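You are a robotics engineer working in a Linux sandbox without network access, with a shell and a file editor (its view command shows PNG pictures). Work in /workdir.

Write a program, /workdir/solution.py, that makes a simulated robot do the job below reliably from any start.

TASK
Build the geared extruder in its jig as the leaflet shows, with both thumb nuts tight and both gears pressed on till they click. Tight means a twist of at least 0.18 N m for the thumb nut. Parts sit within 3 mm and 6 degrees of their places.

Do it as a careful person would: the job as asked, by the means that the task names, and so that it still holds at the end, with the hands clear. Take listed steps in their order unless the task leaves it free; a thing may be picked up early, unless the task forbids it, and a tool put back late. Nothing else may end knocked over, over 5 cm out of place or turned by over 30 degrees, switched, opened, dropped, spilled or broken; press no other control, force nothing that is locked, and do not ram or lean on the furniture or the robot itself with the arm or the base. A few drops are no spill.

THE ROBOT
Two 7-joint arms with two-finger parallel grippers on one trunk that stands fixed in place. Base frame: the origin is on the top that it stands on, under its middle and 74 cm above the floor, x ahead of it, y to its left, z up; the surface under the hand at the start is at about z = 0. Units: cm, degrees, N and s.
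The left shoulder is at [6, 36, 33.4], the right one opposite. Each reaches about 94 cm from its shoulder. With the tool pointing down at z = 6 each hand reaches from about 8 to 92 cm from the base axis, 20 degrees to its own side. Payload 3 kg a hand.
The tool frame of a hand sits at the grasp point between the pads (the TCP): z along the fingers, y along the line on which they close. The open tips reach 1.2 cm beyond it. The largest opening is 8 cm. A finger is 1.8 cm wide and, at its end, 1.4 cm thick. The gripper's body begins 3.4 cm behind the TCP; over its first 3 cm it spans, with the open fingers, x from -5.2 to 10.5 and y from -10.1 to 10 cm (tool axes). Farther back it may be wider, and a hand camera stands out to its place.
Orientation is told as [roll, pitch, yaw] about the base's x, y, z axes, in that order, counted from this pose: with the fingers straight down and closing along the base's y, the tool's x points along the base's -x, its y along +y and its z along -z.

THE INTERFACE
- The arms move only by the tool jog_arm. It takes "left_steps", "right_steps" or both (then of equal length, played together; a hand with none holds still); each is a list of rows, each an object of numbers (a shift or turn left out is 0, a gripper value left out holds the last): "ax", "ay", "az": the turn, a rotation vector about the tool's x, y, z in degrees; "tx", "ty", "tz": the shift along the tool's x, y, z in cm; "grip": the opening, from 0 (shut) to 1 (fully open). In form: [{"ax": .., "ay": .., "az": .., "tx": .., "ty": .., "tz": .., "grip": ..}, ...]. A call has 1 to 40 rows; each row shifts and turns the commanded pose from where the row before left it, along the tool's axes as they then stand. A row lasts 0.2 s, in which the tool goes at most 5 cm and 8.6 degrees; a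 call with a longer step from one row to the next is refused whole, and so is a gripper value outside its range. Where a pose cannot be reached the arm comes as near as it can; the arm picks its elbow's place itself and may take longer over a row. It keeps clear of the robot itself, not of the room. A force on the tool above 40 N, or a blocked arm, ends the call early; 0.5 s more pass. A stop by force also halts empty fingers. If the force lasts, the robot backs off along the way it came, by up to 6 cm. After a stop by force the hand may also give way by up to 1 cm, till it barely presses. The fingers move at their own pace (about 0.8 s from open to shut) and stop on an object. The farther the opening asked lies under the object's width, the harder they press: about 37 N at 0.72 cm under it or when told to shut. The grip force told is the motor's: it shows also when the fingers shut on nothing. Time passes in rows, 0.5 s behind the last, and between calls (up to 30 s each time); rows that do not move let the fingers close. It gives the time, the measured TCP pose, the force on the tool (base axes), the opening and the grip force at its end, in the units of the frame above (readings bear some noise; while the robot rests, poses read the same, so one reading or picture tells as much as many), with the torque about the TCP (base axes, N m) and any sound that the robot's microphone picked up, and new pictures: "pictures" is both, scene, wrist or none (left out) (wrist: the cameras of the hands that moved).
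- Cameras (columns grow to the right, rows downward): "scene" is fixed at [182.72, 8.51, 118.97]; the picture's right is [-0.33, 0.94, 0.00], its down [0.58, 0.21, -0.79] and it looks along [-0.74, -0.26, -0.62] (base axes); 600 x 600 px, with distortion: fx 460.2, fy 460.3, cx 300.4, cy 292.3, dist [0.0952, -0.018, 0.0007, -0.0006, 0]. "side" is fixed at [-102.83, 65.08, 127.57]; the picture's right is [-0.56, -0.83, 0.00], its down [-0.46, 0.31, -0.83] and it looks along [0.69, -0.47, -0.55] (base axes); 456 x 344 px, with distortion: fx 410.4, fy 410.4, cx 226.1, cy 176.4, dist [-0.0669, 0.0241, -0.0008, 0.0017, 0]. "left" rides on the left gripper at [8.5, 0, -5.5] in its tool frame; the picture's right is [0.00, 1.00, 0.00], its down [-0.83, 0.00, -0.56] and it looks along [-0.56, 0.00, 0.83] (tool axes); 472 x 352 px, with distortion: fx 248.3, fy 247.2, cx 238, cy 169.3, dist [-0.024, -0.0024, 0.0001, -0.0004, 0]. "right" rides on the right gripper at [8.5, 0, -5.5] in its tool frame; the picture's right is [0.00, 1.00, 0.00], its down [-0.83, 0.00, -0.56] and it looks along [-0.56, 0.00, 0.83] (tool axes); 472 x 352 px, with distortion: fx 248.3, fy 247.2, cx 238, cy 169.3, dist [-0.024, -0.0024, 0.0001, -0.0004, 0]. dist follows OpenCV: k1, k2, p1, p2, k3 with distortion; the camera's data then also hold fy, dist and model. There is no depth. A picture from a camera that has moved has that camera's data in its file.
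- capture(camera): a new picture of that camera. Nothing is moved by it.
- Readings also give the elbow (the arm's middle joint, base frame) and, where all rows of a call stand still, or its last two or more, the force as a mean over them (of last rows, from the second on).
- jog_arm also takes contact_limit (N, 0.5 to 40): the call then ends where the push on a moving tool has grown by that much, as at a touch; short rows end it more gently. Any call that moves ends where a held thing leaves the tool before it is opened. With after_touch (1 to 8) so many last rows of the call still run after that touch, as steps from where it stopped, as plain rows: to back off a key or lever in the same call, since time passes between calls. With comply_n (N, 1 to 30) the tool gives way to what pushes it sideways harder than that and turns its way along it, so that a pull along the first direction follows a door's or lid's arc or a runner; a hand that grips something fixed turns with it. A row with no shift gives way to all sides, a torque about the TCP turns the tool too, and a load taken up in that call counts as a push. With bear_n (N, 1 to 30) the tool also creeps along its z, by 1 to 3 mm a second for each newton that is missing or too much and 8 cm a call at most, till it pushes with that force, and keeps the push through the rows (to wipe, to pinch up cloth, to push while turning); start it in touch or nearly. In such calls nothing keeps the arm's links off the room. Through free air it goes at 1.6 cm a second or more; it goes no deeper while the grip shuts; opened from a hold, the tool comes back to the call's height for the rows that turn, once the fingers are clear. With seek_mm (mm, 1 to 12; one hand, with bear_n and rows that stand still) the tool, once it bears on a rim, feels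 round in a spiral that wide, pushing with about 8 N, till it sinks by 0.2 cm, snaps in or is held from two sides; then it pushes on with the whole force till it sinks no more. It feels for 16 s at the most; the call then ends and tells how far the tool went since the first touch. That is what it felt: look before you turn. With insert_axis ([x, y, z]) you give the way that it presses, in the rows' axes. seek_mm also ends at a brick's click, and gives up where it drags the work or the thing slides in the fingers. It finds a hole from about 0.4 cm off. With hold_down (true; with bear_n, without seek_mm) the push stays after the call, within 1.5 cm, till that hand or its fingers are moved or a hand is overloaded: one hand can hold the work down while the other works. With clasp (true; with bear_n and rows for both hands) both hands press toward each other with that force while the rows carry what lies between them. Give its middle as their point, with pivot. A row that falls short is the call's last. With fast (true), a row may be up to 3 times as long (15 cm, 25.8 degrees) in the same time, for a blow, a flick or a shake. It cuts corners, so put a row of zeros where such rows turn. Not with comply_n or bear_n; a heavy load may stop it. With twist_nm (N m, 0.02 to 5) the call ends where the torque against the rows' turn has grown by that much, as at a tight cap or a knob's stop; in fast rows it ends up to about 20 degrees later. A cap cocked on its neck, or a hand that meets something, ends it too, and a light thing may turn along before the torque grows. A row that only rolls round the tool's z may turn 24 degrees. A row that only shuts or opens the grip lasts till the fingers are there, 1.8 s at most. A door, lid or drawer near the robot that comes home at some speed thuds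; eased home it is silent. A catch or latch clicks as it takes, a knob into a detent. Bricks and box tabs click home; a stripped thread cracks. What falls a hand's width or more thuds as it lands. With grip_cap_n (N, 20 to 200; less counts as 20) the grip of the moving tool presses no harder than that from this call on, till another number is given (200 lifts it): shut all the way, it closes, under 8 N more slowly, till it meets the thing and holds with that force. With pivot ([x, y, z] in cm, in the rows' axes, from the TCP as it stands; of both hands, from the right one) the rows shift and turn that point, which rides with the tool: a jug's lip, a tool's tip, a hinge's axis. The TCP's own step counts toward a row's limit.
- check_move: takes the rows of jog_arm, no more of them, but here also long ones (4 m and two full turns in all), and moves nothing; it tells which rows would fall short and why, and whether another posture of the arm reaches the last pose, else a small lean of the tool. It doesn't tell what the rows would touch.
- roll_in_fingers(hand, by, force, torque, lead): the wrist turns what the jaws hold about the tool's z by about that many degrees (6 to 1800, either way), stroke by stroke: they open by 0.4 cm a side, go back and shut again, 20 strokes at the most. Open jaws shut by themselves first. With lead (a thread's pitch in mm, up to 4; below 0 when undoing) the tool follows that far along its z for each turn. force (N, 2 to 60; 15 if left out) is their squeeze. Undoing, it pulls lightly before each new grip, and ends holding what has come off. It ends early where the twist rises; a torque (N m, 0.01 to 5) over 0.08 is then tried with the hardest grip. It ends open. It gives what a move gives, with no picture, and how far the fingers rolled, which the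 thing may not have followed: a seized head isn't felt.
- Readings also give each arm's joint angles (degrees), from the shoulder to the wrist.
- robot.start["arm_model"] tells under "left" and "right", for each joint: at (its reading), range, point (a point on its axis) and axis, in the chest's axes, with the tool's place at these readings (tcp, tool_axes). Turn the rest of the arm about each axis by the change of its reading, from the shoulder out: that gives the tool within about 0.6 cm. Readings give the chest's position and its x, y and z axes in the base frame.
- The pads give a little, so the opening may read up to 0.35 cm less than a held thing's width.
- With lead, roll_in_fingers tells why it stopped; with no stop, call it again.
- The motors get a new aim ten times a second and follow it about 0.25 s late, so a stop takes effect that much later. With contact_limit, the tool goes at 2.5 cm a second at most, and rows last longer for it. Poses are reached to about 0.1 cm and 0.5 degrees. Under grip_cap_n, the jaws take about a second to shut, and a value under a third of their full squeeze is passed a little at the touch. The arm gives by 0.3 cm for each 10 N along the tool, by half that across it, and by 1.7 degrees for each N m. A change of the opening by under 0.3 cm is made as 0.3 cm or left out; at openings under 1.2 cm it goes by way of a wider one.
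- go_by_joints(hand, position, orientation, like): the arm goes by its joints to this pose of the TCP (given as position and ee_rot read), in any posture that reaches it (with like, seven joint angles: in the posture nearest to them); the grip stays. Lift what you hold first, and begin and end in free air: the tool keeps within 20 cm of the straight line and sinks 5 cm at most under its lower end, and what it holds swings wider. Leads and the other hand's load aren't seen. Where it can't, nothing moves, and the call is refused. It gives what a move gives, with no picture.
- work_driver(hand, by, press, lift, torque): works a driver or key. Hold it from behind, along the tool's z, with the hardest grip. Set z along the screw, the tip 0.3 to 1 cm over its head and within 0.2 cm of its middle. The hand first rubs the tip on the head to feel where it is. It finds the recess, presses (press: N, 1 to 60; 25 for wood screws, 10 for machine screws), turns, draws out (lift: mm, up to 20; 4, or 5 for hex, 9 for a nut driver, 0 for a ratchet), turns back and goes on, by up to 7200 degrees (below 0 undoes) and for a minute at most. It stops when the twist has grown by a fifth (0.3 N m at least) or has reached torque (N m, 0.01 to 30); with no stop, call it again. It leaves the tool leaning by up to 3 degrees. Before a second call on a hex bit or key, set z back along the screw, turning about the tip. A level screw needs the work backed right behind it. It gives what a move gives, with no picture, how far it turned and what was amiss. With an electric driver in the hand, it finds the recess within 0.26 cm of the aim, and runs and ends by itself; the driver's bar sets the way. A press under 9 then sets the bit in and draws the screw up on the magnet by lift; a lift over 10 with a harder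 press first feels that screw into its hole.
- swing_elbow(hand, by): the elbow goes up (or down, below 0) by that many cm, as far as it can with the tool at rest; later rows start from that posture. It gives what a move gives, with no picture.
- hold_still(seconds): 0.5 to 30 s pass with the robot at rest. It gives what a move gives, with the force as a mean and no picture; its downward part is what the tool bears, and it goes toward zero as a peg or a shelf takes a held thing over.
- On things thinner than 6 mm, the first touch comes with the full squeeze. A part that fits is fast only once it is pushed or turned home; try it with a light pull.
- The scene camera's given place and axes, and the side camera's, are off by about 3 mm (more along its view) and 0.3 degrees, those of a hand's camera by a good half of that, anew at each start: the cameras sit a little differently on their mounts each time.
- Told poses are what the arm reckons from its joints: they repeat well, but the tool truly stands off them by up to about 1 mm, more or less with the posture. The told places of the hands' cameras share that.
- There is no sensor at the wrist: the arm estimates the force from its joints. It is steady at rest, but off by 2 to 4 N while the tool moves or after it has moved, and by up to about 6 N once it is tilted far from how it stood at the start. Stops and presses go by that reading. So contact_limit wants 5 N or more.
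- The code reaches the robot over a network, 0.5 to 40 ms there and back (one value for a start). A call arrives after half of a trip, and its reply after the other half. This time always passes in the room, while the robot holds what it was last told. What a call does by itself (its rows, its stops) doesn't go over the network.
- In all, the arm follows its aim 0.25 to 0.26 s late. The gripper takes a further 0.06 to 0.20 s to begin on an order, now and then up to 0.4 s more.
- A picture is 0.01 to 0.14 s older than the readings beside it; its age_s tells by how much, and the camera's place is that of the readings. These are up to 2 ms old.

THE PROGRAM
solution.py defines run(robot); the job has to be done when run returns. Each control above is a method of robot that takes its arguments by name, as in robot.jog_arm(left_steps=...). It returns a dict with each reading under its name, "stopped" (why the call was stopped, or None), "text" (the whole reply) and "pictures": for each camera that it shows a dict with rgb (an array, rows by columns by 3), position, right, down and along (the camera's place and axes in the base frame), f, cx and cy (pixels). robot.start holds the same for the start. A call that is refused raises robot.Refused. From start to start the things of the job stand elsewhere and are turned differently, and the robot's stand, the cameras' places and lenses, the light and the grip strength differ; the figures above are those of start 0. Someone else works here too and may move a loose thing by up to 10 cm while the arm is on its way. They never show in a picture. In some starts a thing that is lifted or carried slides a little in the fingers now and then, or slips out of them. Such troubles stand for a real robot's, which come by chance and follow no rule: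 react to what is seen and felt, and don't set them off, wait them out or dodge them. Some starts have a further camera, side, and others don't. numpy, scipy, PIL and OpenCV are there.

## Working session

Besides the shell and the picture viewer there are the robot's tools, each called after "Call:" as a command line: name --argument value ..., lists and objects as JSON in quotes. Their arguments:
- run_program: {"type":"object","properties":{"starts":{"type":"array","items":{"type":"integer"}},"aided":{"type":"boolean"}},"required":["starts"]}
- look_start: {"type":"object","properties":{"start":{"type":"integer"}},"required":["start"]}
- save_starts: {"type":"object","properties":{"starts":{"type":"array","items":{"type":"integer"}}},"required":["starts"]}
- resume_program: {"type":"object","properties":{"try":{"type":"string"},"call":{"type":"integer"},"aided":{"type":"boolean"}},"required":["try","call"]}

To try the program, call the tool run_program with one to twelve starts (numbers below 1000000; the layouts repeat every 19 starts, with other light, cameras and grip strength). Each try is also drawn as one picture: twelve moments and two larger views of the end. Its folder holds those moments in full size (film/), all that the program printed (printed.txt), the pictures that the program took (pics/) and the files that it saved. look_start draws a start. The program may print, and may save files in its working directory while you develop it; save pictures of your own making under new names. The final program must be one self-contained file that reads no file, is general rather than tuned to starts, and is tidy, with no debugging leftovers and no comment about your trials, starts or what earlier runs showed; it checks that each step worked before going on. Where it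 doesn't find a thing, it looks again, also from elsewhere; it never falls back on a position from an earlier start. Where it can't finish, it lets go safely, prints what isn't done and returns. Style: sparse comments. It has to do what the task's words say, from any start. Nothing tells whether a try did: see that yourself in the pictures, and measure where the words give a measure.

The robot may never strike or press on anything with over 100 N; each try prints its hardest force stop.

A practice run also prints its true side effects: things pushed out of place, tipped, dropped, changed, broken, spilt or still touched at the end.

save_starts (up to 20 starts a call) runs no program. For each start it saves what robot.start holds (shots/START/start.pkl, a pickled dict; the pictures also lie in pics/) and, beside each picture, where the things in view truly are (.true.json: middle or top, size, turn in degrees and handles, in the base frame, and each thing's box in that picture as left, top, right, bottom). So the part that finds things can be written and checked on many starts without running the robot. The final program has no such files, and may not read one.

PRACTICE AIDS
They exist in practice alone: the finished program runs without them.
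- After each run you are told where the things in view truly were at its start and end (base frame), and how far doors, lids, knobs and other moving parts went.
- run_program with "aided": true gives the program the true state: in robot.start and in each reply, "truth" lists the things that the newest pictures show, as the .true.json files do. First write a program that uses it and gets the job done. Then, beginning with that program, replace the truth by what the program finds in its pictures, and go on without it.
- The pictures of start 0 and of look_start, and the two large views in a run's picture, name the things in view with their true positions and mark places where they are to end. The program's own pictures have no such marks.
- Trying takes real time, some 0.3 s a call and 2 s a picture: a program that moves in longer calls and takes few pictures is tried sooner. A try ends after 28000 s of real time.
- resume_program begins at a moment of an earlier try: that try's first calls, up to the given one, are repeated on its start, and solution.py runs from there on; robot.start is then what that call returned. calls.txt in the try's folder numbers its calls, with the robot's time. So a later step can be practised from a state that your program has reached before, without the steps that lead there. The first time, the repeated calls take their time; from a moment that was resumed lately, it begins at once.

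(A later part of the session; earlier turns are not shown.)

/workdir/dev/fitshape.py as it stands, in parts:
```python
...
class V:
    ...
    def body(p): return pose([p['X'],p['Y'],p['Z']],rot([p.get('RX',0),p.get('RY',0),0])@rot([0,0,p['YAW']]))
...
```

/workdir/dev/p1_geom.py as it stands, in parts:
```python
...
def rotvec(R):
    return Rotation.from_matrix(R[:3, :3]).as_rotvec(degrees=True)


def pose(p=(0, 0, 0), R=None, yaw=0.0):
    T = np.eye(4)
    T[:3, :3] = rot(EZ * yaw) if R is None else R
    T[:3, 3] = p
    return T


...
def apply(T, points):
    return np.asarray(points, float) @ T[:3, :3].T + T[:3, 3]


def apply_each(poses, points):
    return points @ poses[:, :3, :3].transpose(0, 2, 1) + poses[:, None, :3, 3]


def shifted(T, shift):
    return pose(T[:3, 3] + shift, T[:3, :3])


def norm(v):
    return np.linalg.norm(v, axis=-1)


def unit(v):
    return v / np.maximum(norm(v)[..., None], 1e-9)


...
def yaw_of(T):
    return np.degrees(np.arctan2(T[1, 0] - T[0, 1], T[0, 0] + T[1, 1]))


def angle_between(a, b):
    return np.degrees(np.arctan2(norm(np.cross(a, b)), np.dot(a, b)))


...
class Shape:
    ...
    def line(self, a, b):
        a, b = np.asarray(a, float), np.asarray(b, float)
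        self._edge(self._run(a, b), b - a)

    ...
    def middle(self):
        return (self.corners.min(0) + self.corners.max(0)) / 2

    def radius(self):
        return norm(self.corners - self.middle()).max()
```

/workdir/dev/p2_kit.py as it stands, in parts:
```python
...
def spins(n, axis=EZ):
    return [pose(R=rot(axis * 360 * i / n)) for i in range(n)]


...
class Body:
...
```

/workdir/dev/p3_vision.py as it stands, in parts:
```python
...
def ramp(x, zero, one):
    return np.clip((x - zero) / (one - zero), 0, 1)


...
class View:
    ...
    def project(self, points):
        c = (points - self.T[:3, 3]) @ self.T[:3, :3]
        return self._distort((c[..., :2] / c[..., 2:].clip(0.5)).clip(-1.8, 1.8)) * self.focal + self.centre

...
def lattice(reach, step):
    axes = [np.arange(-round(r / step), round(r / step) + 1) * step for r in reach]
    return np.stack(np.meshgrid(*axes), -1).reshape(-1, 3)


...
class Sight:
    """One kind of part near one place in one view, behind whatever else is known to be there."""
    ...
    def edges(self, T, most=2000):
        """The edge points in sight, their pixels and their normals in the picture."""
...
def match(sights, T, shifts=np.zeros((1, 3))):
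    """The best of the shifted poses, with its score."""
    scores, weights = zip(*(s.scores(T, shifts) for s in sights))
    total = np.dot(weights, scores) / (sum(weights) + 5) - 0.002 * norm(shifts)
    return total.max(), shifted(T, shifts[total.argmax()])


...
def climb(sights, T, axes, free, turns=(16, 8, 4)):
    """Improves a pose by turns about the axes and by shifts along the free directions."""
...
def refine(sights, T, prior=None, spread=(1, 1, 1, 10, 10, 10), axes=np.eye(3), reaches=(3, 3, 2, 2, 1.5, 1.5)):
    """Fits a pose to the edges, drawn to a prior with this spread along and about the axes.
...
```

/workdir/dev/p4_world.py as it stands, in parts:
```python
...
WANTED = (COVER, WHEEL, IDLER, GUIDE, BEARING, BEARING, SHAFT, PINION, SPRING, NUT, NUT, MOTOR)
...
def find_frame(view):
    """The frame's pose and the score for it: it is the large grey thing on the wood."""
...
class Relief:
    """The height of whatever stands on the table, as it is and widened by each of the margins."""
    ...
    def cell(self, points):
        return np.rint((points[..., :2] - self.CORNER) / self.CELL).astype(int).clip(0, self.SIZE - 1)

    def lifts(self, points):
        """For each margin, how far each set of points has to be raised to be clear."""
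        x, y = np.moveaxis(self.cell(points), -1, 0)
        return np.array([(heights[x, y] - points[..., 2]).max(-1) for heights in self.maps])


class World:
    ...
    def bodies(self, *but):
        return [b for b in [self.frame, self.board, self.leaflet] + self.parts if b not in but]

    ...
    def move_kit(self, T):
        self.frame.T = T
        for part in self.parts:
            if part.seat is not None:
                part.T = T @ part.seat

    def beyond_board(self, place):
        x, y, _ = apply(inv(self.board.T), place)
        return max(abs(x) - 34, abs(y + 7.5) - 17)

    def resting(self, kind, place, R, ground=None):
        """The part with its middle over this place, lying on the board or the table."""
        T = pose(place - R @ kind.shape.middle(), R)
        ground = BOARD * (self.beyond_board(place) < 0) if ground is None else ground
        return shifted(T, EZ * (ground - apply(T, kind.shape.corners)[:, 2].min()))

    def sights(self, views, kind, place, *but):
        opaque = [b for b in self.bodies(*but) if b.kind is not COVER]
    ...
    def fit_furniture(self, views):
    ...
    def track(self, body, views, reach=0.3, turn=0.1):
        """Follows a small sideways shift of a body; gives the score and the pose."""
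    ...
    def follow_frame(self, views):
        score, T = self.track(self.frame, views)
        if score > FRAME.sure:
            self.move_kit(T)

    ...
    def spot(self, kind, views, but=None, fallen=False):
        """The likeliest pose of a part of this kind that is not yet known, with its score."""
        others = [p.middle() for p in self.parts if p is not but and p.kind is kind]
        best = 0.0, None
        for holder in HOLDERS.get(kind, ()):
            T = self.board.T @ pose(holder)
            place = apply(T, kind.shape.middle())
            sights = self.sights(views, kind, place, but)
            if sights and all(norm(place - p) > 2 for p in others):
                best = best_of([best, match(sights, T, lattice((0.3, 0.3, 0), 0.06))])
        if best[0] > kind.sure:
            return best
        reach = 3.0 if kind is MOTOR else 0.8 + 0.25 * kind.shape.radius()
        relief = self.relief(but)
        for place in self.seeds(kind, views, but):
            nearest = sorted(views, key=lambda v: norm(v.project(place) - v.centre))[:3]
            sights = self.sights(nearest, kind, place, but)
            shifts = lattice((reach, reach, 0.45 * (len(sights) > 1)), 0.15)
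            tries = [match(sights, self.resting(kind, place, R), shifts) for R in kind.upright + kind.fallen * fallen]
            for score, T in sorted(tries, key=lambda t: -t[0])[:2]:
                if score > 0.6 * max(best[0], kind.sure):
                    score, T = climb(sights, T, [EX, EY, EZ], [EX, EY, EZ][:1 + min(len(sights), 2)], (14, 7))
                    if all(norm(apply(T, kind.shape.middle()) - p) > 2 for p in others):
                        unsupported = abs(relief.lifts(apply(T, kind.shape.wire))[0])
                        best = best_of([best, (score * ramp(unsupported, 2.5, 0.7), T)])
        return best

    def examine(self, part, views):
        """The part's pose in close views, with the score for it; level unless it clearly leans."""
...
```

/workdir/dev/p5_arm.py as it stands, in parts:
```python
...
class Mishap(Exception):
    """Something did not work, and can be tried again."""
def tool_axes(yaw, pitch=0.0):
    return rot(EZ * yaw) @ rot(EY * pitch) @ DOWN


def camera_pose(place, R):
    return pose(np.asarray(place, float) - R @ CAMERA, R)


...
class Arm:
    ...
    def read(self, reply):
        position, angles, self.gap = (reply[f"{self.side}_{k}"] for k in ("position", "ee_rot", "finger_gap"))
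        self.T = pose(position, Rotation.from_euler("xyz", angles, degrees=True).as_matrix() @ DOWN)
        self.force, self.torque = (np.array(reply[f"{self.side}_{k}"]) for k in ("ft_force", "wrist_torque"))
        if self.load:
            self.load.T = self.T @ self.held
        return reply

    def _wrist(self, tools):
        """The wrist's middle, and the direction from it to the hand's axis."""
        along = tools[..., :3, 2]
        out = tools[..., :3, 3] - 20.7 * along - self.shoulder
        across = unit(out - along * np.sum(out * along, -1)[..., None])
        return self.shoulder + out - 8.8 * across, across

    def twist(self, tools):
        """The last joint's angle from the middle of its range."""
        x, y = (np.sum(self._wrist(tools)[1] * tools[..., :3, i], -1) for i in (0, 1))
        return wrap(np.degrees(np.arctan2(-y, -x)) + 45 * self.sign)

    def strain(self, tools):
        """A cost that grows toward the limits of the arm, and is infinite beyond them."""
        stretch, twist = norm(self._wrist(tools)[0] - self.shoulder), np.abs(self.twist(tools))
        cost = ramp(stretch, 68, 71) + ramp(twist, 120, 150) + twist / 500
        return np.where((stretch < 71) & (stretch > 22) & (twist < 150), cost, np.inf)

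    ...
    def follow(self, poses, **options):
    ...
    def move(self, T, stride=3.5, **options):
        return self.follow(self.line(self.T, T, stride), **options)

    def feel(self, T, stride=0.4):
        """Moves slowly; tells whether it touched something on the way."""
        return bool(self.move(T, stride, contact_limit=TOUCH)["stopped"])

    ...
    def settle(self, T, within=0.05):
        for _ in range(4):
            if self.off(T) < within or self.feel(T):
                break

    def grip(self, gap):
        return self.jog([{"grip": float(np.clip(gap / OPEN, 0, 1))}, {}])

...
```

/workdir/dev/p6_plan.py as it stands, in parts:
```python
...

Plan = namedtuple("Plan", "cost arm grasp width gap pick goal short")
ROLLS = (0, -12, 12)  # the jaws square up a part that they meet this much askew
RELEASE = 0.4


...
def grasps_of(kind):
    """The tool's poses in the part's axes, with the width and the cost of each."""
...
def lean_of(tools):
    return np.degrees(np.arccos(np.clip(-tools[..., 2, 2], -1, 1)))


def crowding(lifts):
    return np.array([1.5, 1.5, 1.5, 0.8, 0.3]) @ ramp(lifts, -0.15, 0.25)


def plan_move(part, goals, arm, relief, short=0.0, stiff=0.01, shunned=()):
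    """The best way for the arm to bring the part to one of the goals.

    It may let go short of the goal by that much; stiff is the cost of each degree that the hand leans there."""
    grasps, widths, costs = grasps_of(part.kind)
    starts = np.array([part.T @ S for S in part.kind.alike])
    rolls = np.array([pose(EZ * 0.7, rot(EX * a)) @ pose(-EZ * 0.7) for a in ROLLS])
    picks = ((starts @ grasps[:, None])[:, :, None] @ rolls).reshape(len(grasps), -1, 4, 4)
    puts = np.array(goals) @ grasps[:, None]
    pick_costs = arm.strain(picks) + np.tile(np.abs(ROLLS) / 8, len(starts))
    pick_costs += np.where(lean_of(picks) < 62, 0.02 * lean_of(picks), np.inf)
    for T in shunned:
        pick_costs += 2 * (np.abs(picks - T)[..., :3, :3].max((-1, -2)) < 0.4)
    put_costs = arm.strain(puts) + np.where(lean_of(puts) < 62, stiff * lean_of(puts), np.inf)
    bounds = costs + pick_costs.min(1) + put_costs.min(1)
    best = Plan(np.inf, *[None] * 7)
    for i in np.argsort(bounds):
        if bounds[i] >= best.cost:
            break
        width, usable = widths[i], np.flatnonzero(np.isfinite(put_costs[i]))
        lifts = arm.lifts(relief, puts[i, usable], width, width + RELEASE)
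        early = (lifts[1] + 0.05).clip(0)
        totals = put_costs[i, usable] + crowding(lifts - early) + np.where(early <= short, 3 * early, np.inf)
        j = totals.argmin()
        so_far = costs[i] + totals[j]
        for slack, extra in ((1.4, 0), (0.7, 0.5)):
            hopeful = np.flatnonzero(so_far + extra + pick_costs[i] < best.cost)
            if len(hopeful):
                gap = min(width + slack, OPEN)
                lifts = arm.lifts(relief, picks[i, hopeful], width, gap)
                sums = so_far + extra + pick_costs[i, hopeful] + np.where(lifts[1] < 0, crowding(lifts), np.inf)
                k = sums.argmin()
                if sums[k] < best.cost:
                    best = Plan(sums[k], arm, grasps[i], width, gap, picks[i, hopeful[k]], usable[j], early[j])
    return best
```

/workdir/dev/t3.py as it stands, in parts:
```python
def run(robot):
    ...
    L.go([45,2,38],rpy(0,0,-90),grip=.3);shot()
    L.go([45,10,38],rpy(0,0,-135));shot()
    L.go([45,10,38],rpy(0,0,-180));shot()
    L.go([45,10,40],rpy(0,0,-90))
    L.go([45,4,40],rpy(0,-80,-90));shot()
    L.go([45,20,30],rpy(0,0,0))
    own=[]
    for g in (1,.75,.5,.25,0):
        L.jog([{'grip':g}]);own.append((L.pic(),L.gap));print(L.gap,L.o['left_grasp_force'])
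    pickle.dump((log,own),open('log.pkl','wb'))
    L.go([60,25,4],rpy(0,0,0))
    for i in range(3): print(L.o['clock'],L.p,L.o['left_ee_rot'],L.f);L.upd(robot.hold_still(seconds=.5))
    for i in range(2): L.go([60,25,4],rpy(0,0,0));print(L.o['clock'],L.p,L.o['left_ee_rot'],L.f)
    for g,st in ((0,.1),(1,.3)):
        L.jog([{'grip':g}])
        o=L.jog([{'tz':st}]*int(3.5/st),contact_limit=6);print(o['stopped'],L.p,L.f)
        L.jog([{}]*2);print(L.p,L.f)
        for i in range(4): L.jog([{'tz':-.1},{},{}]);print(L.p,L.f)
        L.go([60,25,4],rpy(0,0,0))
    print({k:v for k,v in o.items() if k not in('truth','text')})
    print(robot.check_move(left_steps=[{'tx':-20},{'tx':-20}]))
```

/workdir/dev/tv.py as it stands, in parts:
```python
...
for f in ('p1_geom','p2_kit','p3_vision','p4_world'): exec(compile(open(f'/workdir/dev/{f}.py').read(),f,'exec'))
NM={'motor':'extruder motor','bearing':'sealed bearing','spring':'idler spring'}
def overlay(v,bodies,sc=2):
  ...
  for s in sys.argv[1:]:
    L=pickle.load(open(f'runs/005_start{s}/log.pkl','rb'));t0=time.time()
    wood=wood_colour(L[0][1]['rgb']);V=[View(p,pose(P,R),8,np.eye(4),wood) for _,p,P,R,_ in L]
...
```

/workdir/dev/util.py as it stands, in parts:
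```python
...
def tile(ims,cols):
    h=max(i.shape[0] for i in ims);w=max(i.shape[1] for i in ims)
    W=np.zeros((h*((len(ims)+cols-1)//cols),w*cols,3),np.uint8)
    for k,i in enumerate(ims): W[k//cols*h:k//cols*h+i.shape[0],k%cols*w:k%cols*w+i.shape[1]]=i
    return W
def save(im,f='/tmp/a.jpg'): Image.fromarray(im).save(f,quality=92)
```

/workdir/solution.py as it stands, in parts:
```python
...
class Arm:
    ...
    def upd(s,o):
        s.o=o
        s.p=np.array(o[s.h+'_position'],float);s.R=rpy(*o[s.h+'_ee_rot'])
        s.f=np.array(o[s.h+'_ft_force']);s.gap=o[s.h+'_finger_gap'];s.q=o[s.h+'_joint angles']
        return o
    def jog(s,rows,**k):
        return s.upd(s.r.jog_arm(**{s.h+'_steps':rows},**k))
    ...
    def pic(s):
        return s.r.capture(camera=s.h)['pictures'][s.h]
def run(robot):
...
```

```bash
cd /workdir; python3 - <<'E'
p='dev/p6_plan.py';s=open(p).read()
s=s[:s.index("def crowding")]+'''def crowding(lifts):
    """A cost for a hand that comes near things, infinite where it would touch them."""
    return np.where(lifts[1] < 0, np.array([1, 0.5, 1, 0.6, 0.3]) @ ramp(lifts, -0.12, 0.2), np.inf)


def plan_pick(part, grasps, widths, costs, arm, relief, shunned):
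    """The cheapest of these grasps by which the arm can take the part, other than as it failed before."""
    starts = np.array([part.T @ S for S in part.kind.alike])
    rolls = np.array([pose(EZ * 0.7, rot(EX * a)) @ pose(-EZ * 0.7) for a in ROLLS])
    picks = ((starts @ grasps[:, None])[:, :, None] @ rolls).reshape(len(grasps), -1, 4, 4)
    bounds = costs[:, None] + arm.strain(picks) + np.tile(np.abs(ROLLS) / 8, len(starts))
    bounds += np.where(lean_of(picks) < 62, 0.02 * lean_of(picks), np.inf)
    for T in shunned:
        bounds += 1.0 * (np.abs(picks - T)[..., :3, :3].max((-1, -2)) < 0.4)
    best = Plan(np.inf, *[None] * 6)
    for i in np.argsort(bounds.min(1)):
        for slack, extra in ((1.4, 0), (0.7, 0.5)):
            hopeful = np.flatnonzero(bounds[i] + extra < best.cost)
            if len(hopeful):
                gap = min(widths[i] + slack, OPEN)
                totals = bounds[i, hopeful] + extra + crowding(arm.lifts(relief, picks[i, hopeful], widths[i], gap))
                if totals.min() < best.cost:
                    j = hopeful[totals.argmin()]
                    S = part.kind.alike[j // len(ROLLS)]
                    best = Plan(totals.min(), arm, i, widths[i], gap, picks[i, j], S)
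    return best


def plan_rests(kind, place, rests, arm, relief):
    """For each grasp, the cost of setting the part down here in one of these ways, and its best pose there."""
    grasps, widths, costs = grasps_of(kind)
    goals = np.array([World.resting(kind, place, S[:3, :3] @ rest, place[2]) for rest in rests for S in spins(12)])
    puts = goals @ grasps[:, None]
    totals = arm.strain(puts) + np.where(lean_of(puts) < 62, 0.01 * lean_of(puts), np.inf)
    for i in np.flatnonzero(np.isfinite(totals).any(1)):
        few = np.argsort(totals[i])[:4]
        checked = totals[i, few] + crowding(arm.lifts(relief, puts[i, few], widths[i], widths[i] + 1))
        totals[i] = np.inf
        totals[i, few] = checked
    return costs + totals.min(1), goals[totals.argmin(1)]


'''
s=s.replace('"cost arm grasp width gap pick goal short"','"cost arm index width gap pick relabel"').replace("RELEASE = 0.4\n","")
open(p,'w').write(s)
p='dev/p4_world.py';s=open(p).read()
s=s.replace('''    def resting(self, kind, place, R, ground=None):
        """The part with its middle over this place, lying on the board or the table."""
        T = pose(place - R @ kind.shape.middle(), R)
        ground = BOARD * (self.beyond_board(place) < 0) if ground is None else ground
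''','''    @staticmethod
    def resting(kind, place, R, ground):
        """The part with its middle over this place, lying on the ground."""
        T = pose(place - R @ kind.shape.middle(), R)
''')
s=s.replace('''            tries = [match(sights, self.resting(kind, place, R), shifts) for R in kind.upright + kind.fallen * fallen]
''','''            ground = BOARD * (self.beyond_board(place) < 0)
            turns = kind.upright + kind.fallen * fallen
            tries = [match(sights, self.resting(kind, place, R, ground), shifts) for R in turns]
''')
open(p,'w').write(s)
E
cat > dev/p7_job.py <<'E'
# ---------------------------------------------------------------- the job

# seat: the part's place in the kit's axes; on: the step whose part it goes onto; entry: how high over the seat it
# meets that; yaws, tips, width: how the fingers hold it; short: how high over the seat they have to let go.
Step = namedtuple("Step", "kind seat on entry yaws tips width short")
STEPS = (
    Step(MOTOR, (MOTOR_X, 0, 0.3), None, 1.8, (0, 180), (0, 0, 2.2), 4.2, 0),
    Step(BEARING, (SHAFT_X, 0, DECK), None, 0.4, (0,), (0, 0, 0.4), 2.4, 0.12),
    Step(SHAFT, (SHAFT_X, 0, DECK), 1, 0.8, (0,), (0, 0, 2.75), 0.77, 0),
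    Step(IDLER, (*PIVOT, DECK), None, 1.2, (90,), (0, -0.4, 0.2), 1.4, 0.15),
    Step(BEARING, (*np.add(PIVOT, IDLER_PIN), DECK + 0.8), 3, 0.9, (0,), (0, 0, 0.2), 2.4, 0.3),
    Step(GUIDE, (*SOCKET, DECK), None, 0.5, (-90,), (0, -0.2, 1.45), 1.4, 0.17),
    Step(SPRING, (-5.66, 2.0, DECK + 0.6), None, 1.0, (-90,), (0, 0.15, -0.05), 2.2, 0.6),
    Step(COVER, (0, 0, POST_TOP), None, 2.7, (0, 180), (0.6, 0, -0.05), 4.4, 0),
    Step(NUT, (STUDS_X[0], 0, COVER_TOP), None, 0.75, (0,), (0, 0, 0.3), 2.6, 0),
    Step(NUT, (STUDS_X[1], 0, COVER_TOP), None, 0.75, (0,), (0, 0, 0.3), 2.6, 0),
    Step(PINION, (MOTOR_X, 0, 5.0), 0, 1.7, (0,), (0, 0, 1.15), 1.5, 0),
    Step(WHEEL, (SHAFT_X, 0, 5.0), 2, 2.0, (0,), (0, 0, 1.15), 2.4, 0),
)


class Builder:
    def __init__(self, robot):
        self.robot = robot
        self.arms = Arm(robot, "left"), Arm(robot, "right")
        self.arm = self.arms[0]
        self.world = None
        self.built = []

    # ---- getting about

    def go(self, poses):
        reply = self.arm.follow(poses)
        if reply["stopped"] or self.arm.off(poses[-1]) > 1.5:
            raise Mishap(f"the arm did not get there ({reply['stopped']})")

    def travel(self, goal):
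        """Goes up, across and down, high enough to clear any loose part wherever it has been put."""
        arm, start = self.arm, self.arm.T
        relief = self.world.relief(arm.load) if self.world else Relief([])
        loose = [p for p in self.world.loose() if p is not arm.load] if self.world else []
        floor = max([apply(p.T, p.shape.corners)[:, 2].max() for p in loose if p.kind is not SHAFT], default=0)
        cargo = apply(arm.held, arm.load.shape.wire) if arm.load else EZ[None] * 1.2
        stride = 2.5 if arm.load else 4.0
        for height in np.arange(min(start[2, 3], goal[2, 3]), 50):
            high = [shifted(T, EZ * max(0, height - T[2, 3])) for T in (start, goal)]
            way = np.array(arm.line(*high, 0.8))
            lowest = apply_each(way, cargo)
            if max(arm.lifts(relief, way, 0, round(arm.gap, 1))[-1].max(), relief.lifts(lowest)[-1].max(),
                   floor - lowest[..., 2].min()) < -1:
                break
        corners = [start] + high + [goal]
        legs = [arm.line(a, b, stride) for a, b in zip(corners, corners[1:]) if not np.allclose(a, b)]
        self.go(sum(legs, []) or [goal])

    def park(self, arm):
        arm.move(shifted(arm.T, EZ * max(0, 36 - arm.T[2, 3])))
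        arm.move(arm.home)

    def use(self, arm):
        if arm is not self.arm:
            self.park(self.arm)
            self.arm = arm
        if not arm.calibrated:
            self.calibrate([])

    def look_from(self, tool):
        self.travel(tool)
        return self.arm.look()

    # ---- looking

    def calibrate(self, views):
        """Finds how the camera sits on the hand, from views all round the frame."""
        arm, frame = self.arm, self.world.frame
        views = list(views)
        for yaw, pitch in ((0, 25), (0, 0), (-90, 0), (-175, 0)):
            R = tool_axes(yaw * arm.sign, pitch)
            views.append(self.look_from(camera_pose(frame.middle() - 17 * R @ GAZE, R)))
        T, arm.mount = calibrate(views, frame.T, arm.mount)
        self.world.move_kit(T)
        arm.calibrated = True

    def survey_views(self, aside=0.0):
        x, y = apply(self.world.board.T, (0, -6, 0))[:2]
        return [self.look_from(camera_pose((max(x + ahead, 12), y + aside, 29), tool_axes(0, pitch)))
                for ahead, pitch in ((-32, 20), (-14, 20), (4, 20), (21, 15))]

    def find_kit(self):
        self.park(self.arms[1])
        self.arm.move(shifted(self.arm.T, EZ * max(0, 32 - self.arm.T[2, 3])))
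        for x, y in ((40, 0), (50, 12), (30, 12), (45, -12)):
            overview = self.look_from(camera_pose((x, y, 42), tool_axes(0, 20)))
            score, T = find_frame(overview)
            if score > 0.3:
                break
        else:
            raise Mishap("the frame is not to be seen")
        world = self.world = World(T)
        self.calibrate([overview])
        world.board.T = world.frame.T
        views = self.survey_views()
        world.fit_furniture([overview] + views)
        for kind in WANTED:
            score, T = world.spot(kind, views)
            if score > kind.sure:
                world.parts.append(Body(kind, T))

    def viewpoints(self, arm, part):
        """The tool's poses from which the arm can see the part closely, with a cost for each."""
        place, near = part.middle(), 13.5 + 0.6 * part.shape.radius()
        outward = unit(np.cross(place - arm.shoulder, EZ))
        tools, costs = [], []
        for yaw, lean, farther in product(range(0, 360, 20), (-20, 0, 15, 30), (0, 3, 7)):
            R = rot(outward * lean) @ tool_axes(yaw)
            tools.append(camera_pose(place - (near + farther) * R @ GAZE, R))
            costs.append(0.015 * abs(lean) + 0.2 * farther + 2 * ramp(angle_between(R @ GAZE, -EZ), 40, 70))
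        tools = np.array(tools)
        clear = arm.lifts(self.world.relief(), tools, 0, OPEN)[-1] < -1
        return tools, np.where(clear, costs + arm.strain(tools), np.inf)

    def close_views(self, part, count=2):
        tools, costs = self.viewpoints(self.arm, part)
        views = []
        for _ in range(count):
            best = np.argmin(costs + np.abs(self.arm.twist(tools) - self.arm.twist(self.arm.T)) / 150)
            if np.isinf(costs[best]):
                raise Mishap(f"the {part.kind.name} cannot be looked at")
            views.append(self.look_from(tools[best]))
            costs = costs + 4 * ramp(norm(tools[:, :3, :3] @ GAZE - tools[best, :3, :3] @ GAZE), 0.7, 0)
        return views

    def search(self, kind, near=None):
        """Looks for a part round where it was last, and then all over the board."""
        def around():
            R = tool_axes(0, 20)
            x, y = np.clip(near[:2] - (6, 0), (14, -10), (70, 30))
            return [self.look_from(camera_pose((x, y + aside, 29), R)) for aside in (-5, 5)]

        looks = [self.survey_views, lambda: self.survey_views(14)]
        for look in looks if near is None else [around] + looks:
            score, T = self.world.spot(kind, look(), fallen=True)
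            if score > kind.sure:
                self.world.parts.append(Body(kind, T))
                return self.world.parts[-1]
        raise Mishap(f"no {kind.name} is to be seen")

    def study(self, part):
        """Takes a close look at a loose part; tells whether it is still there."""
        score, T = self.world.examine(part, self.close_views(part))
        if score > part.kind.sure:
            part.T = T
        return score > part.kind.sure

    # ---- planning

    def seat_of(self, step):
        T = self.world.frame.T @ pose(step.seat)
        if step.on is not None:
            place = apply(self.built[step.on].T, np.subtract(step.seat, STEPS[step.on].seat) + EZ * step.entry)
            T = shifted(T, (place - T[:3, 3]) * (1, 1, 0))
        return T

    def free_place(self, part):
        """A clear patch of the board on which to set a part down."""
        relief = self.world.relief(part)
        places = apply(self.world.board.T, lattice((22, 8, 0), 1) + (0, -3, 0))
        around = places[:, None] + lattice((9, 9, 0), 0.5)
        x, y = np.moveaxis(relief.cell(around), -1, 0)
        rough = np.abs(relief.maps[3][x, y] - BOARD) > 0.2
        room = np.where(rough, norm(around - places[:, None]), 9).min(1)
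        return places[np.argmax(room.clip(0, part.shape.radius() + 4) - 0.03 * norm(places - part.middle()))]

    def plan(self, part, step, arms, shunned):
        """How to take the part, and where to set it down first if it cannot be taken as the step needs."""
        relief, kind = self.world.relief(part), part.kind
        grasps = np.array([pose(np.add(step.tips, EZ * 1.2), tool_axes(yaw)) for yaw in step.yaws])
        options = []
        for arm in arms:
            costs = arm.strain(self.seat_of(step) @ grasps) + 0.5 * (arm is not self.arm) + 0.5 * (not arm.calibrated)
            options.append((plan_pick(part, grasps, [step.width] * len(grasps), costs, arm, relief, shunned), None))
        for rests, extra in ((kind.rests[:1], 2.5), (kind.rests, 12)):
            for arm in arms:
                if min(plan.cost for plan, _ in options) > extra:
                    costs, goals = plan_rests(kind, self.free_place(part), rests, arm, relief)
                    costs += extra + 0.5 * (arm is not self.arm)
                    plan = plan_pick(part, *grasps_of(kind)[:2], costs, arm, relief, shunned)
                    options.append((plan, goals[plan.index or 0]))
        plan, rest = min(options, key=lambda option: option[0].cost)
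        if np.isinf(plan.cost):
            raise Mishap(f"the fingers cannot get at the {kind.name}")
        return plan, (grasps if rest is None else grasps_of(kind)[0])[plan.index], rest

    # ---- handling

    def take(self, part, plan, grasp):
        """Picks the part up; tells whether it was still there."""
        arm, pick = self.arm, plan.pick
        up = unit(EZ - pick[:3, 1] * pick[2, 1])
        clear = np.max((apply(part.T, part.shape.corners) - pick[:3, 3]) @ up) + 1.5
        self.travel(shifted(pick, up * (clear + 1.5)))
        score, T = self.world.track(part, [arm.look()], 0.4, 1.0)
        if score < part.kind.sure:
            return False
        pick, part.T = T @ inv(part.T) @ pick, T @ plan.relabel
        arm.grip(plan.gap)
        arm.feel(shifted(pick, up * clear))
        arm.settle(shifted(pick, up * clear), 0.1)
        if not arm.feel(shifted(pick, up * 0.1)):
            arm.settle(pick)
        if arm.off(pick) > 0.4:
            raise Mishap(f"the fingers met something beside the {part.kind.name}")
        before = arm.T
        arm.grip(0)
        if not plan.width - 0.45 < arm.gap < plan.width + 0.25:
            arm.grip(plan.gap)
            raise Mishap(f"the fingers did not close on the {part.kind.name}")
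        arm.load, arm.held = part, shifted(inv(grasp), apply(inv(before), pick[:3, 3]) * (1, 0, 1))
        self.width = arm.gap
        arm.move(shifted(arm.T, up * 3), 0.6)
        self.check_load(arm.look())
        return True

    def check_load(self, view):
        """Sees how the part now lies in the fingers."""
        arm, part = self.arm, self.arm.load
        if arm.gap < self.width - 0.4:
            raise Mishap(f"the {part.kind.name} slipped out of the fingers")
        sights, axes = self.world.sights([view], part.kind, part.middle(), part), arm.T[:3, :3]
        T = refine(sights, part.T, spread=(0.03, 0.03, 0.003, 0.05, 0.1, 0.2), axes=axes, reaches=(4, 3, 2, 2, 1.5))
        _, slid = climb(sights, T, [axes[:, 1]], [axes[:, 0], axes[:, 2]], (10, 5, 2))
        slid = refine(sights, slid, spread=(0.3, 0.03, 0.3, 0.1, 5, 0.2), axes=axes)
        if match(sights, slid)[0] > match(sights, T)[0] + 0.05:
            T = slid
        arm.held, part.T = inv(arm.T) @ T, T

    def let_go(self, wider=0.4):
        arm = self.arm
        arm.load = None
        arm.grip(arm.gap + wider)
        arm.move(shifted(arm.T, EZ * 3.5), 0.6)
        arm.grip(OPEN)

    def set_down(self, goal):
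        tool = goal @ inv(self.arm.held)
        self.travel(shifted(tool, EZ * 2))
        self.arm.settle(shifted(tool, EZ * 0.6), 0.1)
        self.arm.feel(shifted(tool, -EZ * 0.3), 0.1)
        self.let_go(1.0)

    def insert(self, step):
        arm = self.arm
        self.travel(shifted(self.seat_of(step) @ inv(arm.held), EZ * (step.entry + 1.5)))
        view = arm.look()
        self.check_load(view)
        self.world.follow_frame([view])
        tool = self.seat_of(step) @ inv(arm.held)
        arm.settle(shifted(tool, EZ * (step.entry + 0.3)), 0.04)
        bottom = shifted(tool, EZ * (step.short or -0.2))
        arm.feel(bottom, 0.12)
        for _ in range(3):
            if arm.T[2, 3] - tool[2, 3] > step.short + 0.2:
                arm.jog([{}] * 3, bear_n=8, seek_mm=3)
        return arm.T[2, 3] - tool[2, 3]

    def verify(self, part, step):
        views = self.close_views(part)
        self.world.follow_frame(views)
        score, T = self.world.examine(part, views)
        part.T = self.seat_of(step)
        part.seat = inv(self.world.frame.T) @ part.T

    def build(self, step):
        world, shunned = self.world, []
        for _ in range(6):
            part = min(world.loose(step.kind), key=lambda p: p.T[0, 3], default=None) or self.search(step.kind)
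            self.use(self.plan(part, step, self.arms, shunned)[0].arm)
            if not self.study(part):
                world.parts.remove(part)
                self.search(step.kind, part.middle())
                continue
            plan, grasp, rest = self.plan(part, step, self.arms, shunned)
            if plan.arm is not self.arm or not self.take(part, plan, grasp):
                continue
            if rest is not None:
                self.set_down(rest)
                continue
            self.insert(step)
            self.let_go()
            self.verify(part, step)
            self.built.append(part)
            return
        raise Mishap("gave up")


def run(robot):
    builder = Builder(robot)
    builder.find_kit()
    for step in STEPS:
        builder.build(step)
E
cat > dev/dbg.py <<'E'


# ================================================================ development hooks
import pickle, time, base64, zlib, traceback
from PIL import Image
np.set_printoptions(precision=2, suppress=True, linewidth=200)
D = dict(calls=0, truth={}, n=0, t0=time.time(), clock=0, b=None)
NM = {'motor': 'extruder motor', 'bearing': 'sealed bearing', 'spring': 'idler spring'}
KINDS = {k.name: k for k in WANTED}
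def log(*a): print('[%d %.0f]' % (D['calls'], D['clock']), *a)
class Spy:
    def __init__(s, r): s.r = r; s.start = r.start; s.Refused = r.Refused
    def __getattr__(s, name):
        def call(**k):
            o = getattr(s.r, name)(**k); D['calls'] += 1; D['clock'] = o.get('clock', D['clock']); D['last'] = o
            tr = o.get('truth')
            if tr and o.get('pictures'): D['truth'] = tr['things'] if isinstance(tr, dict) else tr
            known = ('stopped', 'text', 'clock', 'pictures', 'truth', 'chest')
            std = ('position', 'ee_rot', 'ft_force', 'wrist_torque', 'finger_gap', 'grasp_force', 'joint angles', 'elbow')
            extra = {a: b for a, b in o.items() if not a.startswith(known) and not a.endswith(std) and 'mean' not in a}
            if o['stopped'] or extra or 'seek_mm' in k or 'bear_n' in k or name != 'jog_arm':
                h = k.get('hand') or ('left' if 'left_steps' in k else 'right')
                log('   ', name[:4], {a: b for a, b in k.items() if 'steps' not in a}, 'STOP:' + str(o['stopped'])[-70:] if o['stopped'] else '', extra or '',
                    'p', o.get(h + '_position'), 'F', o.get(h + '_ft_force'), 'Tz', o.get(h + '_wrist_torque', [0] * 3)[2], 'gap', o.get(h + '_finger_gap'))
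            return o
        return call
def snap(tag, views, bodies, centre=None, size=130):
    D['n'] += 1; ims = []
    W = D['b'].world
    for v in views:
        im = cv2.resize(v.image.clip(0, 255).astype(np.uint8), None, fx=2, fy=2, interpolation=cv2.INTER_CUBIC)
        for (b, T), col in zip(bodies, ((0, 255, 255), (255, 0, 255), (0, 255, 0))):
            for p in Sight(v, b.kind, b.middle(), [o for o in W.bodies(b) if o.kind is not COVER], 8).edges(T)[1]:
                x, y = np.rint((p + .5) * 2 - .5).astype(int); im[y:y + 2, x:x + 2] = col
        c = (v.project(apply(bodies[0][1], bodies[0][0].shape.middle())).clip(size, v.size - size) * 2).astype(int)
        ims.append(im[c[1] - 2 * size:c[1] + 2 * size, c[0] - 2 * size:c[0] + 2 * size])
    Image.fromarray(np.concatenate(ims, 1)).save('d%03d_%s.jpg' % (D['calls'], tag), quality=88)
def brief(T): return '%s yaw %.1f tilt %.1f' % (T[:3, 3], yaw_of(T), angle_between(EZ, T[:3, 2]))
def terr(kind, T):
    c = [t for t in D['truth'] if t['name'] == NM.get(kind.name, kind.name)]
    if not c: return ''
    m = apply(T, kind.shape.middle()); t = min(c, key=lambda t: norm(m - t['centre']))
    return '| true %s yaw %s tilt %s err %s' % (t['centre'], t.get('yaw'), t.get('tilt'), m - t['centre'])
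def hook(cls, name):
    def deco(f):
        orig = getattr(cls, name)
        setattr(cls, name, lambda *a, **k: f(orig, *a, **k))
    return deco
def dump(b):
    w = b.world
    return dict(calls=D['calls'], frame=w.frame.T, board=w.board.T, leaflet=w.leaflet.T, arm=b.arms.index(b.arm),
                parts=[(p.kind.name, p.T, p.seat) for p in w.parts], built=[w.parts.index(p) for p in b.built],
                arms=[(a.mount, a.calibrated, a.woods, w.parts.index(a.load) if a.load else None, a.held) for a in b.arms])
def restore(b, s):
    w = b.world = World(s['frame']); w.board.T = s['board']; w.leaflet.T = s['leaflet']; b.arm = b.arms[s['arm']]; D['calls'] = s['calls']
    for n, T, seat in s['parts']:
        w.parts.append(Body(KINDS[n], T)); w.parts[-1].seat = seat
    b.built = [w.parts[i] for i in s['built']]
    for a, (a.mount, a.calibrated, a.woods, load, a.held) in zip(b.arms, s['arms']):
        a.load = None if load is None else w.parts[load]
    b.width = b.arm.width = b.arm.gap
def keep(b): pickle.dump(dump(b), open('state%03d.pkl' % D['calls'], 'wb'))
exec(open('/dev/null').read()) if False else None
#HOOKS
E
cat > dev/hooks.py <<'E'
@hook(Builder, '__init__')
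def _(orig, b, robot): orig(b, robot); D['b'] = b
@hook(World, 'examine')
def _(orig, w, part, views):
    sc, T = orig(w, part, views); log('examine', part.kind.name, '%.2f' % sc, brief(T), terr(part.kind, T)); snap('ex', views, [(part, T)]); return sc, T
@hook(World, 'spot')
def _(orig, w, kind, *a, **k):
    sc, T = orig(w, kind, *a, **k); log('spot', kind.name, '%.2f' % sc, brief(T) if T is not None else None); return sc, T
@hook(World, 'track')
def _(orig, w, body, views, *a, **k):
    sc, T = orig(w, body, views, *a, **k); log('track', body.kind.name, '%.2f' % sc, 'moved', T[:3, 3] - body.T[:3, 3], '%.1f' % yaw_of(T @ inv(body.T)))
    load = D['b'].arm.load
    snap('tr', views, ([(load, load.T)] if load else []) + [(body, T)]); return sc, T
@hook(Builder, 'plan')
def _(orig, b, *a):
    p, g, rest = orig(b, *a); log('plan %.2f' % p.cost, p.arm.side, 'gap %.1f yaw %.0f lean %.0f' % (p.gap, yaw_of(p.pick[:3, :3] @ DOWN), lean_of(p.pick)), 'direct' if rest is None else 'tips %s via ' % apply(g, EZ * 1.2) + brief(rest)); return p, g, rest
@hook(Builder, 'check_load')
def _(orig, b, view):
    a = b.arm; h = a.held; r = orig(b, view); p = a.load; m = p.shape.middle()
    log('load gap %.2f' % a.gap, 'score %.2f' % match(b.world.sights([view], p.kind, p.middle(), p), p.T)[0], 'change', apply(a.held, m) - apply(h, m), rotvec(a.held @ inv(h)), terr(p.kind, p.T)); snap('ld', [view], [(p, p.T)]); return r
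@hook(Builder, 'insert')
def _(orig, b, step, *a):
    keep(b); r = orig(b, step, *a); log('inserted', r, 'at', brief(inv(b.seat_of(step)) @ b.arm.T @ b.arm.held)); return r
@hook(Builder, 'build')
def _(orig, b, step):
    if len(b.built) >= STOP: raise SystemExit
    keep(b); log('=== STEP', len(b.built), step.kind.name, 'real %.0f' % (time.time() - D['t0'])); return orig(b, step)
@hook(Builder, 'find_kit')
def _(orig, b):
    if STATE: restore(b, pickle.loads(zlib.decompress(base64.b64decode(STATE))))
    else: orig(b)
    if 'experiment' in globals(): experiment(b); raise SystemExit
_run = run
def run(robot):
    try: _run(Spy(robot))
    except SystemExit: pass
    except Exception: traceback.print_exc(file=__import__('sys').stdout)
    log('END real %.0f cpu %.0f' % (time.time() - D['t0'], time.process_time()), 'built', len(D['b'].built))
E
sed -i '/dev\/null/d' dev/dbg.py
cat > dev/mk.py <<'E'
"""mk.py [final] [stop=N] [state=runs/x/stateNNN.pkl] [exp=file]"""
import sys,glob,base64,zlib
a=dict((x.split('=')+[1])[:2] for x in sys.argv[1:])
s=''.join(open(f).read() for f in sorted(glob.glob('/workdir/dev/p[0-9]_*.py')))
if 'final' not in a:
    s+=open('/workdir/dev/dbg.py').read()+'STOP=%s\nSTATE=%r\n'%(a.get('stop',99),base64.b64encode(zlib.compress(open(a['state'],'rb').read())) if 'state' in a else None)+open('/workdir/dev/hooks.py').read()
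    if 'exp' in a: s+=open(a['exp']).read()
open('/workdir/solution.py','w').write(s);compile(s,'solution','exec');print(len(s.splitlines()),'lines')
E
sed -i 's/    for step in STEPS:/    for step in STEPS[len(builder.built):]:/' dev/p7_job.py
python3 dev/mk.py stop=8
```

```text
1500 lines
```

Call:
run_program --starts '[0]' --aided true

```text
start 0: the program ran to its end; ended at 40 s after 20 calls; force stops 0; side effects: none; picture: runs/006_start0/film.png
truly, at the start (base frame, cm): extruder motor middle [72.5, 13.0, 4.0], turned -129.0 degrees; sealed bearing middle [75.7, -3.0, 2.0], turned 180.0 degrees; drive shaft middle [64.2, -3.0, 3.4], turned 180.0 degrees; idler arm middle [73.0, -14.5, 1.8], turned 103.0 degrees; sealed bearing middle [70.2, -3.0, 2.0], turned 180.0 degrees; idler spring middle [77.8, 6.7, 1.4], turned -98.0 degrees; filament guide middle [38.6, -1.7, 1.8], turned -112.0 degrees; cover plate middle [47.7, -9.0, 2.1], turned -180.0 degrees; thumb nut middle [14.9, 1.4, 1.6], turned 125.0 degrees; thumb nut middle [22.8, -0.8, 1.6], turned 141.0 degrees; small gear middle [15.5, -12.4, 1.9], turned 83.0 degrees; large gear middle [29.5, -10.7, 1.9], turned -111.0 degrees; extruder leaflet middle [47.5, -30.2, 13.3], turned 180.0 degrees; extruder frame middle [47.7, 6.0, 3.6], turned -180.0 degrees; extruder kit board middle [47.7, -1.5, 1.0], turned -180.0 degrees
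truly, at the end (base frame, cm): extruder motor middle [72.5, 13.0, 4.0], turned -129.0 degrees; sealed bearing middle [75.7, -3.0, 2.0], turned 180.0 degrees; drive shaft middle [64.2, -3.0, 3.4], turned 180.0 degrees; idler arm middle [73.0, -14.5, 1.8], turned 103.0 degrees; sealed bearing middle [70.2, -3.0, 2.0], turned 180.0 degrees; idler spring middle [77.8, 6.7, 1.4], turned -98.0 degrees; filament guide middle [38.6, -1.7, 1.8], turned -112.0 degrees; cover plate middle [47.7, -9.0, 2.1], turned -180.0 degrees; thumb nut middle [14.9, 1.4, 1.6], turned 125.0 degrees; thumb nut middle [22.8, -0.8, 1.6], turned 141.0 degrees; small gear middle [15.5, -12.4, 1.9], turned 83.0 degrees; large gear middle [29.5, -10.7, 1.9], turned -111.0 degrees; white network lead middle [93.0, 6.0, 0.3]; extruder kit board middle [47.7, -1.5, 1.0], turned -180.0 degrees; extruder frame middle [47.7, 6.0, 3.6], turned -180.0 degrees; blue network lead middle [93.0, 12.8, 0.3]
low a turn about the tool's z of": [110.0, -260.0]} p [48.91, 5.97, 12.17] F [-0.6, 0.8, 0.9] Tz 0.15 gap 8.0
[14 31]     jog_ {}  {"left joints allow a turn about the tool's z of": [250.0, -100.0]} p [21.88, -0.1, 21.03] F [1.0, -0.4, -0.4] Tz 0.02 gap 8.0
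[15 32]     jog_ {'pictures': 'wrist'}  {"left joints allow a turn about the tool's z of": [250.0, -100.0]} p [21.88, -0.09, 21.02] F [1.1, -0.5, -0.4] Tz 0.03 gap 8.0
[16 34]     jog_ {}  {"left joints allow a turn about the tool's z of": [290.0, -80.0]} p [39.96, -0.06, 20.89] F [-1.4, -0.3, -0.3] Tz 0.1 gap 8.0
[17 35]     jog_ {'pictures': 'wrist'}  {"left joints allow a turn about the tool's z of": [290.0, -80.0]} p [39.93, -0.06, 20.9] F [-1.3, -0.3, -0.3] Tz 0.09 gap 8.0
[18 37]     jog_ {}  {"left joints allow a turn about the tool's z of": [270.0, -90.0]} p [57.95, -0.23, 20.93] F [-1.1, 0.2, 0.3] Tz 0.08 gap 8.0
[19 38]     jog_ {'pictures': 'wrist'}  {"left joints allow a turn about the tool's z of": [270.0, -90.0]} p [57.92, -0.24, 20.93] F [-1.2, -0.1, 0.5] Tz 0.13 gap 8.0
[20 40]     jog_ {}  {'left hand out of reach, approached as far as the arm can': 'row 6 (row 6: the arm is stretched; short by 2.0 cm and 1.0 degrees)', "left joints allow a turn about the tool's z of": [240.0, -90.0]} p [71.3, -0.15, 21.34] F [-0.1, 0.8, 0.7] Tz 0.05 gap 8.0
Traceback (most recent call last):
  File "solution.py", line 1497, in run
    try: _run(Spy(robot))
         ~~~~^^^^^^^^^^^^
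  File "solution.py", line 1395, in run
    builder.find_kit()
    ~~~~~~~~~~~~~~~~^^
  File "solution.py", line 1444, in <lambda>
    setattr(cls, name, lambda *a, **k: f(orig, *a, **k))
                                       ~^^^^^^^^^^^^^^^
  File "solution.py", line 1493, in _
    else: orig(b)
          ~~~~^^^
  File "solution.py", line 1199, in find_kit
    views = self.survey_views()
  File "solution.py", line 1183, in survey_views
    return [self.look_from(camera_pose((max(x + ahead, 12), y + aside, 29), tool_axes(0, pitch)))
            ~~~~~~~~~~~~~~^^^^^^^^^^^^^^^^^^^^^^^^^^^^^^^^^^^^^^^^^^^^^^^^^^^^^^^^^^^^^^^^^^^^^^^
  File "solution.py", line 1165, in look_from
    self.travel(tool)
    ~~~~~~~~~~~^^^^^^
  File "solution.py", line 1151, in travel
    self.go(sum(legs, []) or [goal])
    ~~~~~~~^^^^^^^^^^^^^^^^^^^^^^^^^
  File "solution.py", line 1132, in go
    raise Mishap(f"the arm did not get there ({reply['stopped']})")
<run_path>.Mishap: the arm did not get there (None)
[20 40] END real 28 cpu 3 built 0
```

```bash
cd /workdir; python3 - <<'E'
import pickle
for s in (3,9):
    L=pickle.load(open(f'runs/005_start{s}/log.pkl','rb'));print([l[2].tolist() for l in L[:5]])
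p='dev/dbg.py';s=open(p).read()
s=s.replace("and 'mean' not in a}","and 'mean' not in a and 'joints allow' not in a}")
s=s.replace("'gap', o.get(h + '_finger_gap'))","'gap', o.get(h + '_finger_gap'), o.get(h + '_joint angles') if 'reach' in str(extra) else '')")
open(p,'w').write(s)
E
cat > /tmp/e.py <<'E'
def run(robot):
    b=Builder(Spy(robot));a=b.arm
    b.park(b.arms[1])
    def st(t): log(t,a.T[:3,3],D['last']['left_joint angles'],D['last']['left_elbow'],'stretch %.1f'%norm(a._wrist(a.T)[0]-a.shoulder))
    for stride in (4,2.5,1.5):
        a.move(camera_pose((48,0,29),tool_axes(0,20)));st('a')
        a.move(camera_pose((68.7,0,29),tool_axes(0,15)),stride);st(stride)
        print(D['last']['text'][-400:])
    a.move(pose((70,-3,10),DOWN),2);st('d')
    for x in (72,74,75,76,77):
        a.move(pose((x,-3,10),DOWN),1);st(x)
E
python3 dev/mk.py exp=/tmp/e.py
```

```text
[[46.07, 0.02, 33.85], [71.14, 0.13, 23.23], [58.17, -0.04, 20.93], [40.14, -0.1, 20.92], [21.1, 0.09, 20.94]]
[[46.14, 0.02, 33.91], [71.21, 0.02, 23.28], [58.15, -0.01, 20.94], [40.1, 0.02, 20.91], [21.16, -0.01, 20.86]]
1511 lines
```

Call:
resume_program --try "006_start0" --call 3

```text
start 0: the program ran to its end; ended at 32 s after 14 calls; force stops 0; side effects: none; picture: runs/007_start0/film.png
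truly, at the start (base frame, cm): extruder motor middle [72.5, 13.0, 4.0], turned -129.0 degrees; sealed bearing middle [75.7, -3.0, 2.0], turned 180.0 degrees; drive shaft middle [64.2, -3.0, 3.4], turned 180.0 degrees; idler arm middle [73.0, -14.5, 1.8], turned 103.0 degrees; sealed bearing middle [70.2, -3.0, 2.0], turned 180.0 degrees; idler spring middle [77.8, 6.7, 1.4], turned -98.0 degrees; filament guide middle [38.6, -1.7, 1.8], turned -112.0 degrees; cover plate middle [47.7, -9.0, 2.1], turned -180.0 degrees; thumb nut middle [14.9, 1.4, 1.6], turned 125.0 degrees; thumb nut middle [22.8, -0.8, 1.6], turned 141.0 degrees; small gear middle [15.5, -12.4, 1.9], turned 83.0 degrees; large gear middle [29.5, -10.7, 1.9], turned -111.0 degrees; extruder leaflet middle [47.5, -30.2, 13.3], turned 180.0 degrees; extruder frame middle [47.7, 6.0, 3.6], turned -180.0 degrees; extruder kit board middle [47.7, -1.5, 1.0], turned -180.0 degrees
truly, at the end (base frame, cm): extruder motor middle [72.5, 13.0, 4.0], turned -129.0 degrees; sealed bearing middle [75.7, -3.0, 2.0], turned 180.0 degrees; drive shaft middle [64.2, -3.0, 3.4], turned 180.0 degrees; idler arm middle [73.0, -14.5, 1.8], turned 103.0 degrees; sealed bearing middle [70.2, -3.0, 2.0], turned 180.0 degrees; idler spring middle [77.8, 6.7, 1.4], turned -98.0 degrees; cover plate middle [47.7, -9.0, 2.1], turned -180.0 degrees; thumb nut middle [14.9, 1.4, 1.6], turned 125.0 degrees; thumb nut middle [22.8, -0.8, 1.6], turned 141.0 degrees; large gear middle [29.5, -10.7, 1.9], turned -111.0 degrees; white network lead middle [93.0, 6.0, 0.3]; blue network lead middle [93.0, 12.8, 0.3]; white network plug middle [104.0, 4.0, 0.6], turned -90.0 degrees; extruder kit board middle [47.7, -1.5, 1.0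], turned -180.0 degrees; white network plug middle [104.0, 8.0, 0.6], turned -90.0 degrees; extruder frame middle [47.7, 6.0, 3.6], turned -180.0 degrees
ol's z of: [240.0, -90.0]
chest position: [0.0, -0.0, 33.42]
chest axes: [[1.0, 0.0, 0.0], [0.0, 1.0, 0.0], [0.0, 0.0, 1.0]]
[5 15] a [54.11 -0.01 21.01] [19.4, 26.7, 16.4, 99.2, 4.3, 71.3, 33.3] [25.32, 26.8, 58.11] stretch 58.2
[6 17]     jog_ {}  {'left hand out of reach, approached as far as the arm can': 'row 9 (row 9: the arm is stretched; short by 0.7 cm and 0.0 degrees)'} p [71.49, 0.03, 21.33] F [0.2, -0.3, 0.7] Tz 0.21 gap 8.0 [24.1, 69.8, 10.4, 22.8, -2.0, 101.7, 28.7]
[6 17] 2.5 [71.49  0.03 21.33] [24.1, 69.8, 10.4, 22.8, -2.0, 101.7, 28.7] [35.01, 21.4, 36.71] stretch 71.9
[0.0, -0.1, 0.0]
right_ft_force: [1.0, 1.7, 0.7]
right_wrist_torque: [-0.09, -0.02, 0.05]
right_finger_gap: 8.0
right_grasp_force: 0.0
right_joint angles: [-7.9, -46.2, -11.9, 151.3, -8.8, 74.3, -13.8]
right_elbow: [-11.29, -35.29, 61.09]
left joints allow a turn about the tool's z of: [240.0, -90.0]
chest position: [0.0, -0.0, 33.42]
chest axes: [[1.0, 0.0, 0.0], [0.0, 1.0, 0.0], [0.0, 0.0, 1.0]]
[7 19] a [54.02 -0.07 20.94] [19.9, 26.7, 16.0, 99.2, 4.2, 71.4, 33.4] [25.2, 26.61, 58.09] stretch 58.2
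[8 23]     jog_ {}  {'left hand out of reach, approached as far as the arm can': 'row 14 (row 14: the arm is stretched; short by 0.6 cm and 0.0 degrees)'} p [71.41, 0.06, 21.22] F [-1.1, 0.2, 1.3] Tz 0.17 gap 8.0 [23.5, 67.0, 10.9, 28.1, -2.1, 99.6, 28.8]
[8 23] 1.5 [71.41  0.06 21.22] [23.5, 67.0, 10.9, 28.1, -2.1, 99.6, 28.8] [35.0, 21.71, 38.3] stretch 71.9
[0.0, -0.1, 0.0]
right_ft_force: [0.9, 1.9, 0.4]
right_wrist_torque: [-0.12, -0.05, 0.03]
right_finger_gap: 8.0
right_grasp_force: 0.0
right_joint angles: [-7.9, -46.2, -11.9, 151.3, -8.8, 74.4, -13.9]
right_elbow: [-11.29, -35.29, 61.09]
left joints allow a turn about the tool's z of: [240.0, -90.0]
chest position: [0.0, -0.0, 33.42]
chest axes: [[1.0, 0.0, 0.0], [0.0, 1.0, 0.0], [0.0, 0.0, 1.0]]
[9 25] d [70.06 -2.95 10.01] [25.6, 52.9, 8.3, 72.5, -8.3, 55.4, 35.4] [32.71, 21.9, 45.9] stretch 66.3
[10 26] 72 [71.97 -3.06  9.96] [25.3, 56.8, 8.3, 65.5, -8.0, 58.1, 34.1] [33.42, 21.7, 43.9] stretch 67.9
[11 28] 74 [73.99 -2.96 10.04] [25.3, 61.7, 8.0, 56.3, -7.8, 62.4, 32.8] [34.22, 21.4, 41.21] stretch 69.6
[12 30] 75 [75.05 -2.99 10.03] [25.7, 65.3, 7.6, 49.6, -8.0, 65.5, 32.3] [34.5, 21.1, 39.18] stretch 70.5
[13 31] 76 [75.94 -2.96  9.91] [26.1, 69.6, 7.4, 41.8, -7.8, 68.9, 31.6] [34.7, 20.79, 36.81] stretch 71.3
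[14 32] 77 [76.69 -2.98  9.98] [27.1, 77.0, 5.8, 27.9, -5.5, 75.1, 29.5] [34.71, 20.4, 32.5] stretch 71.9
```

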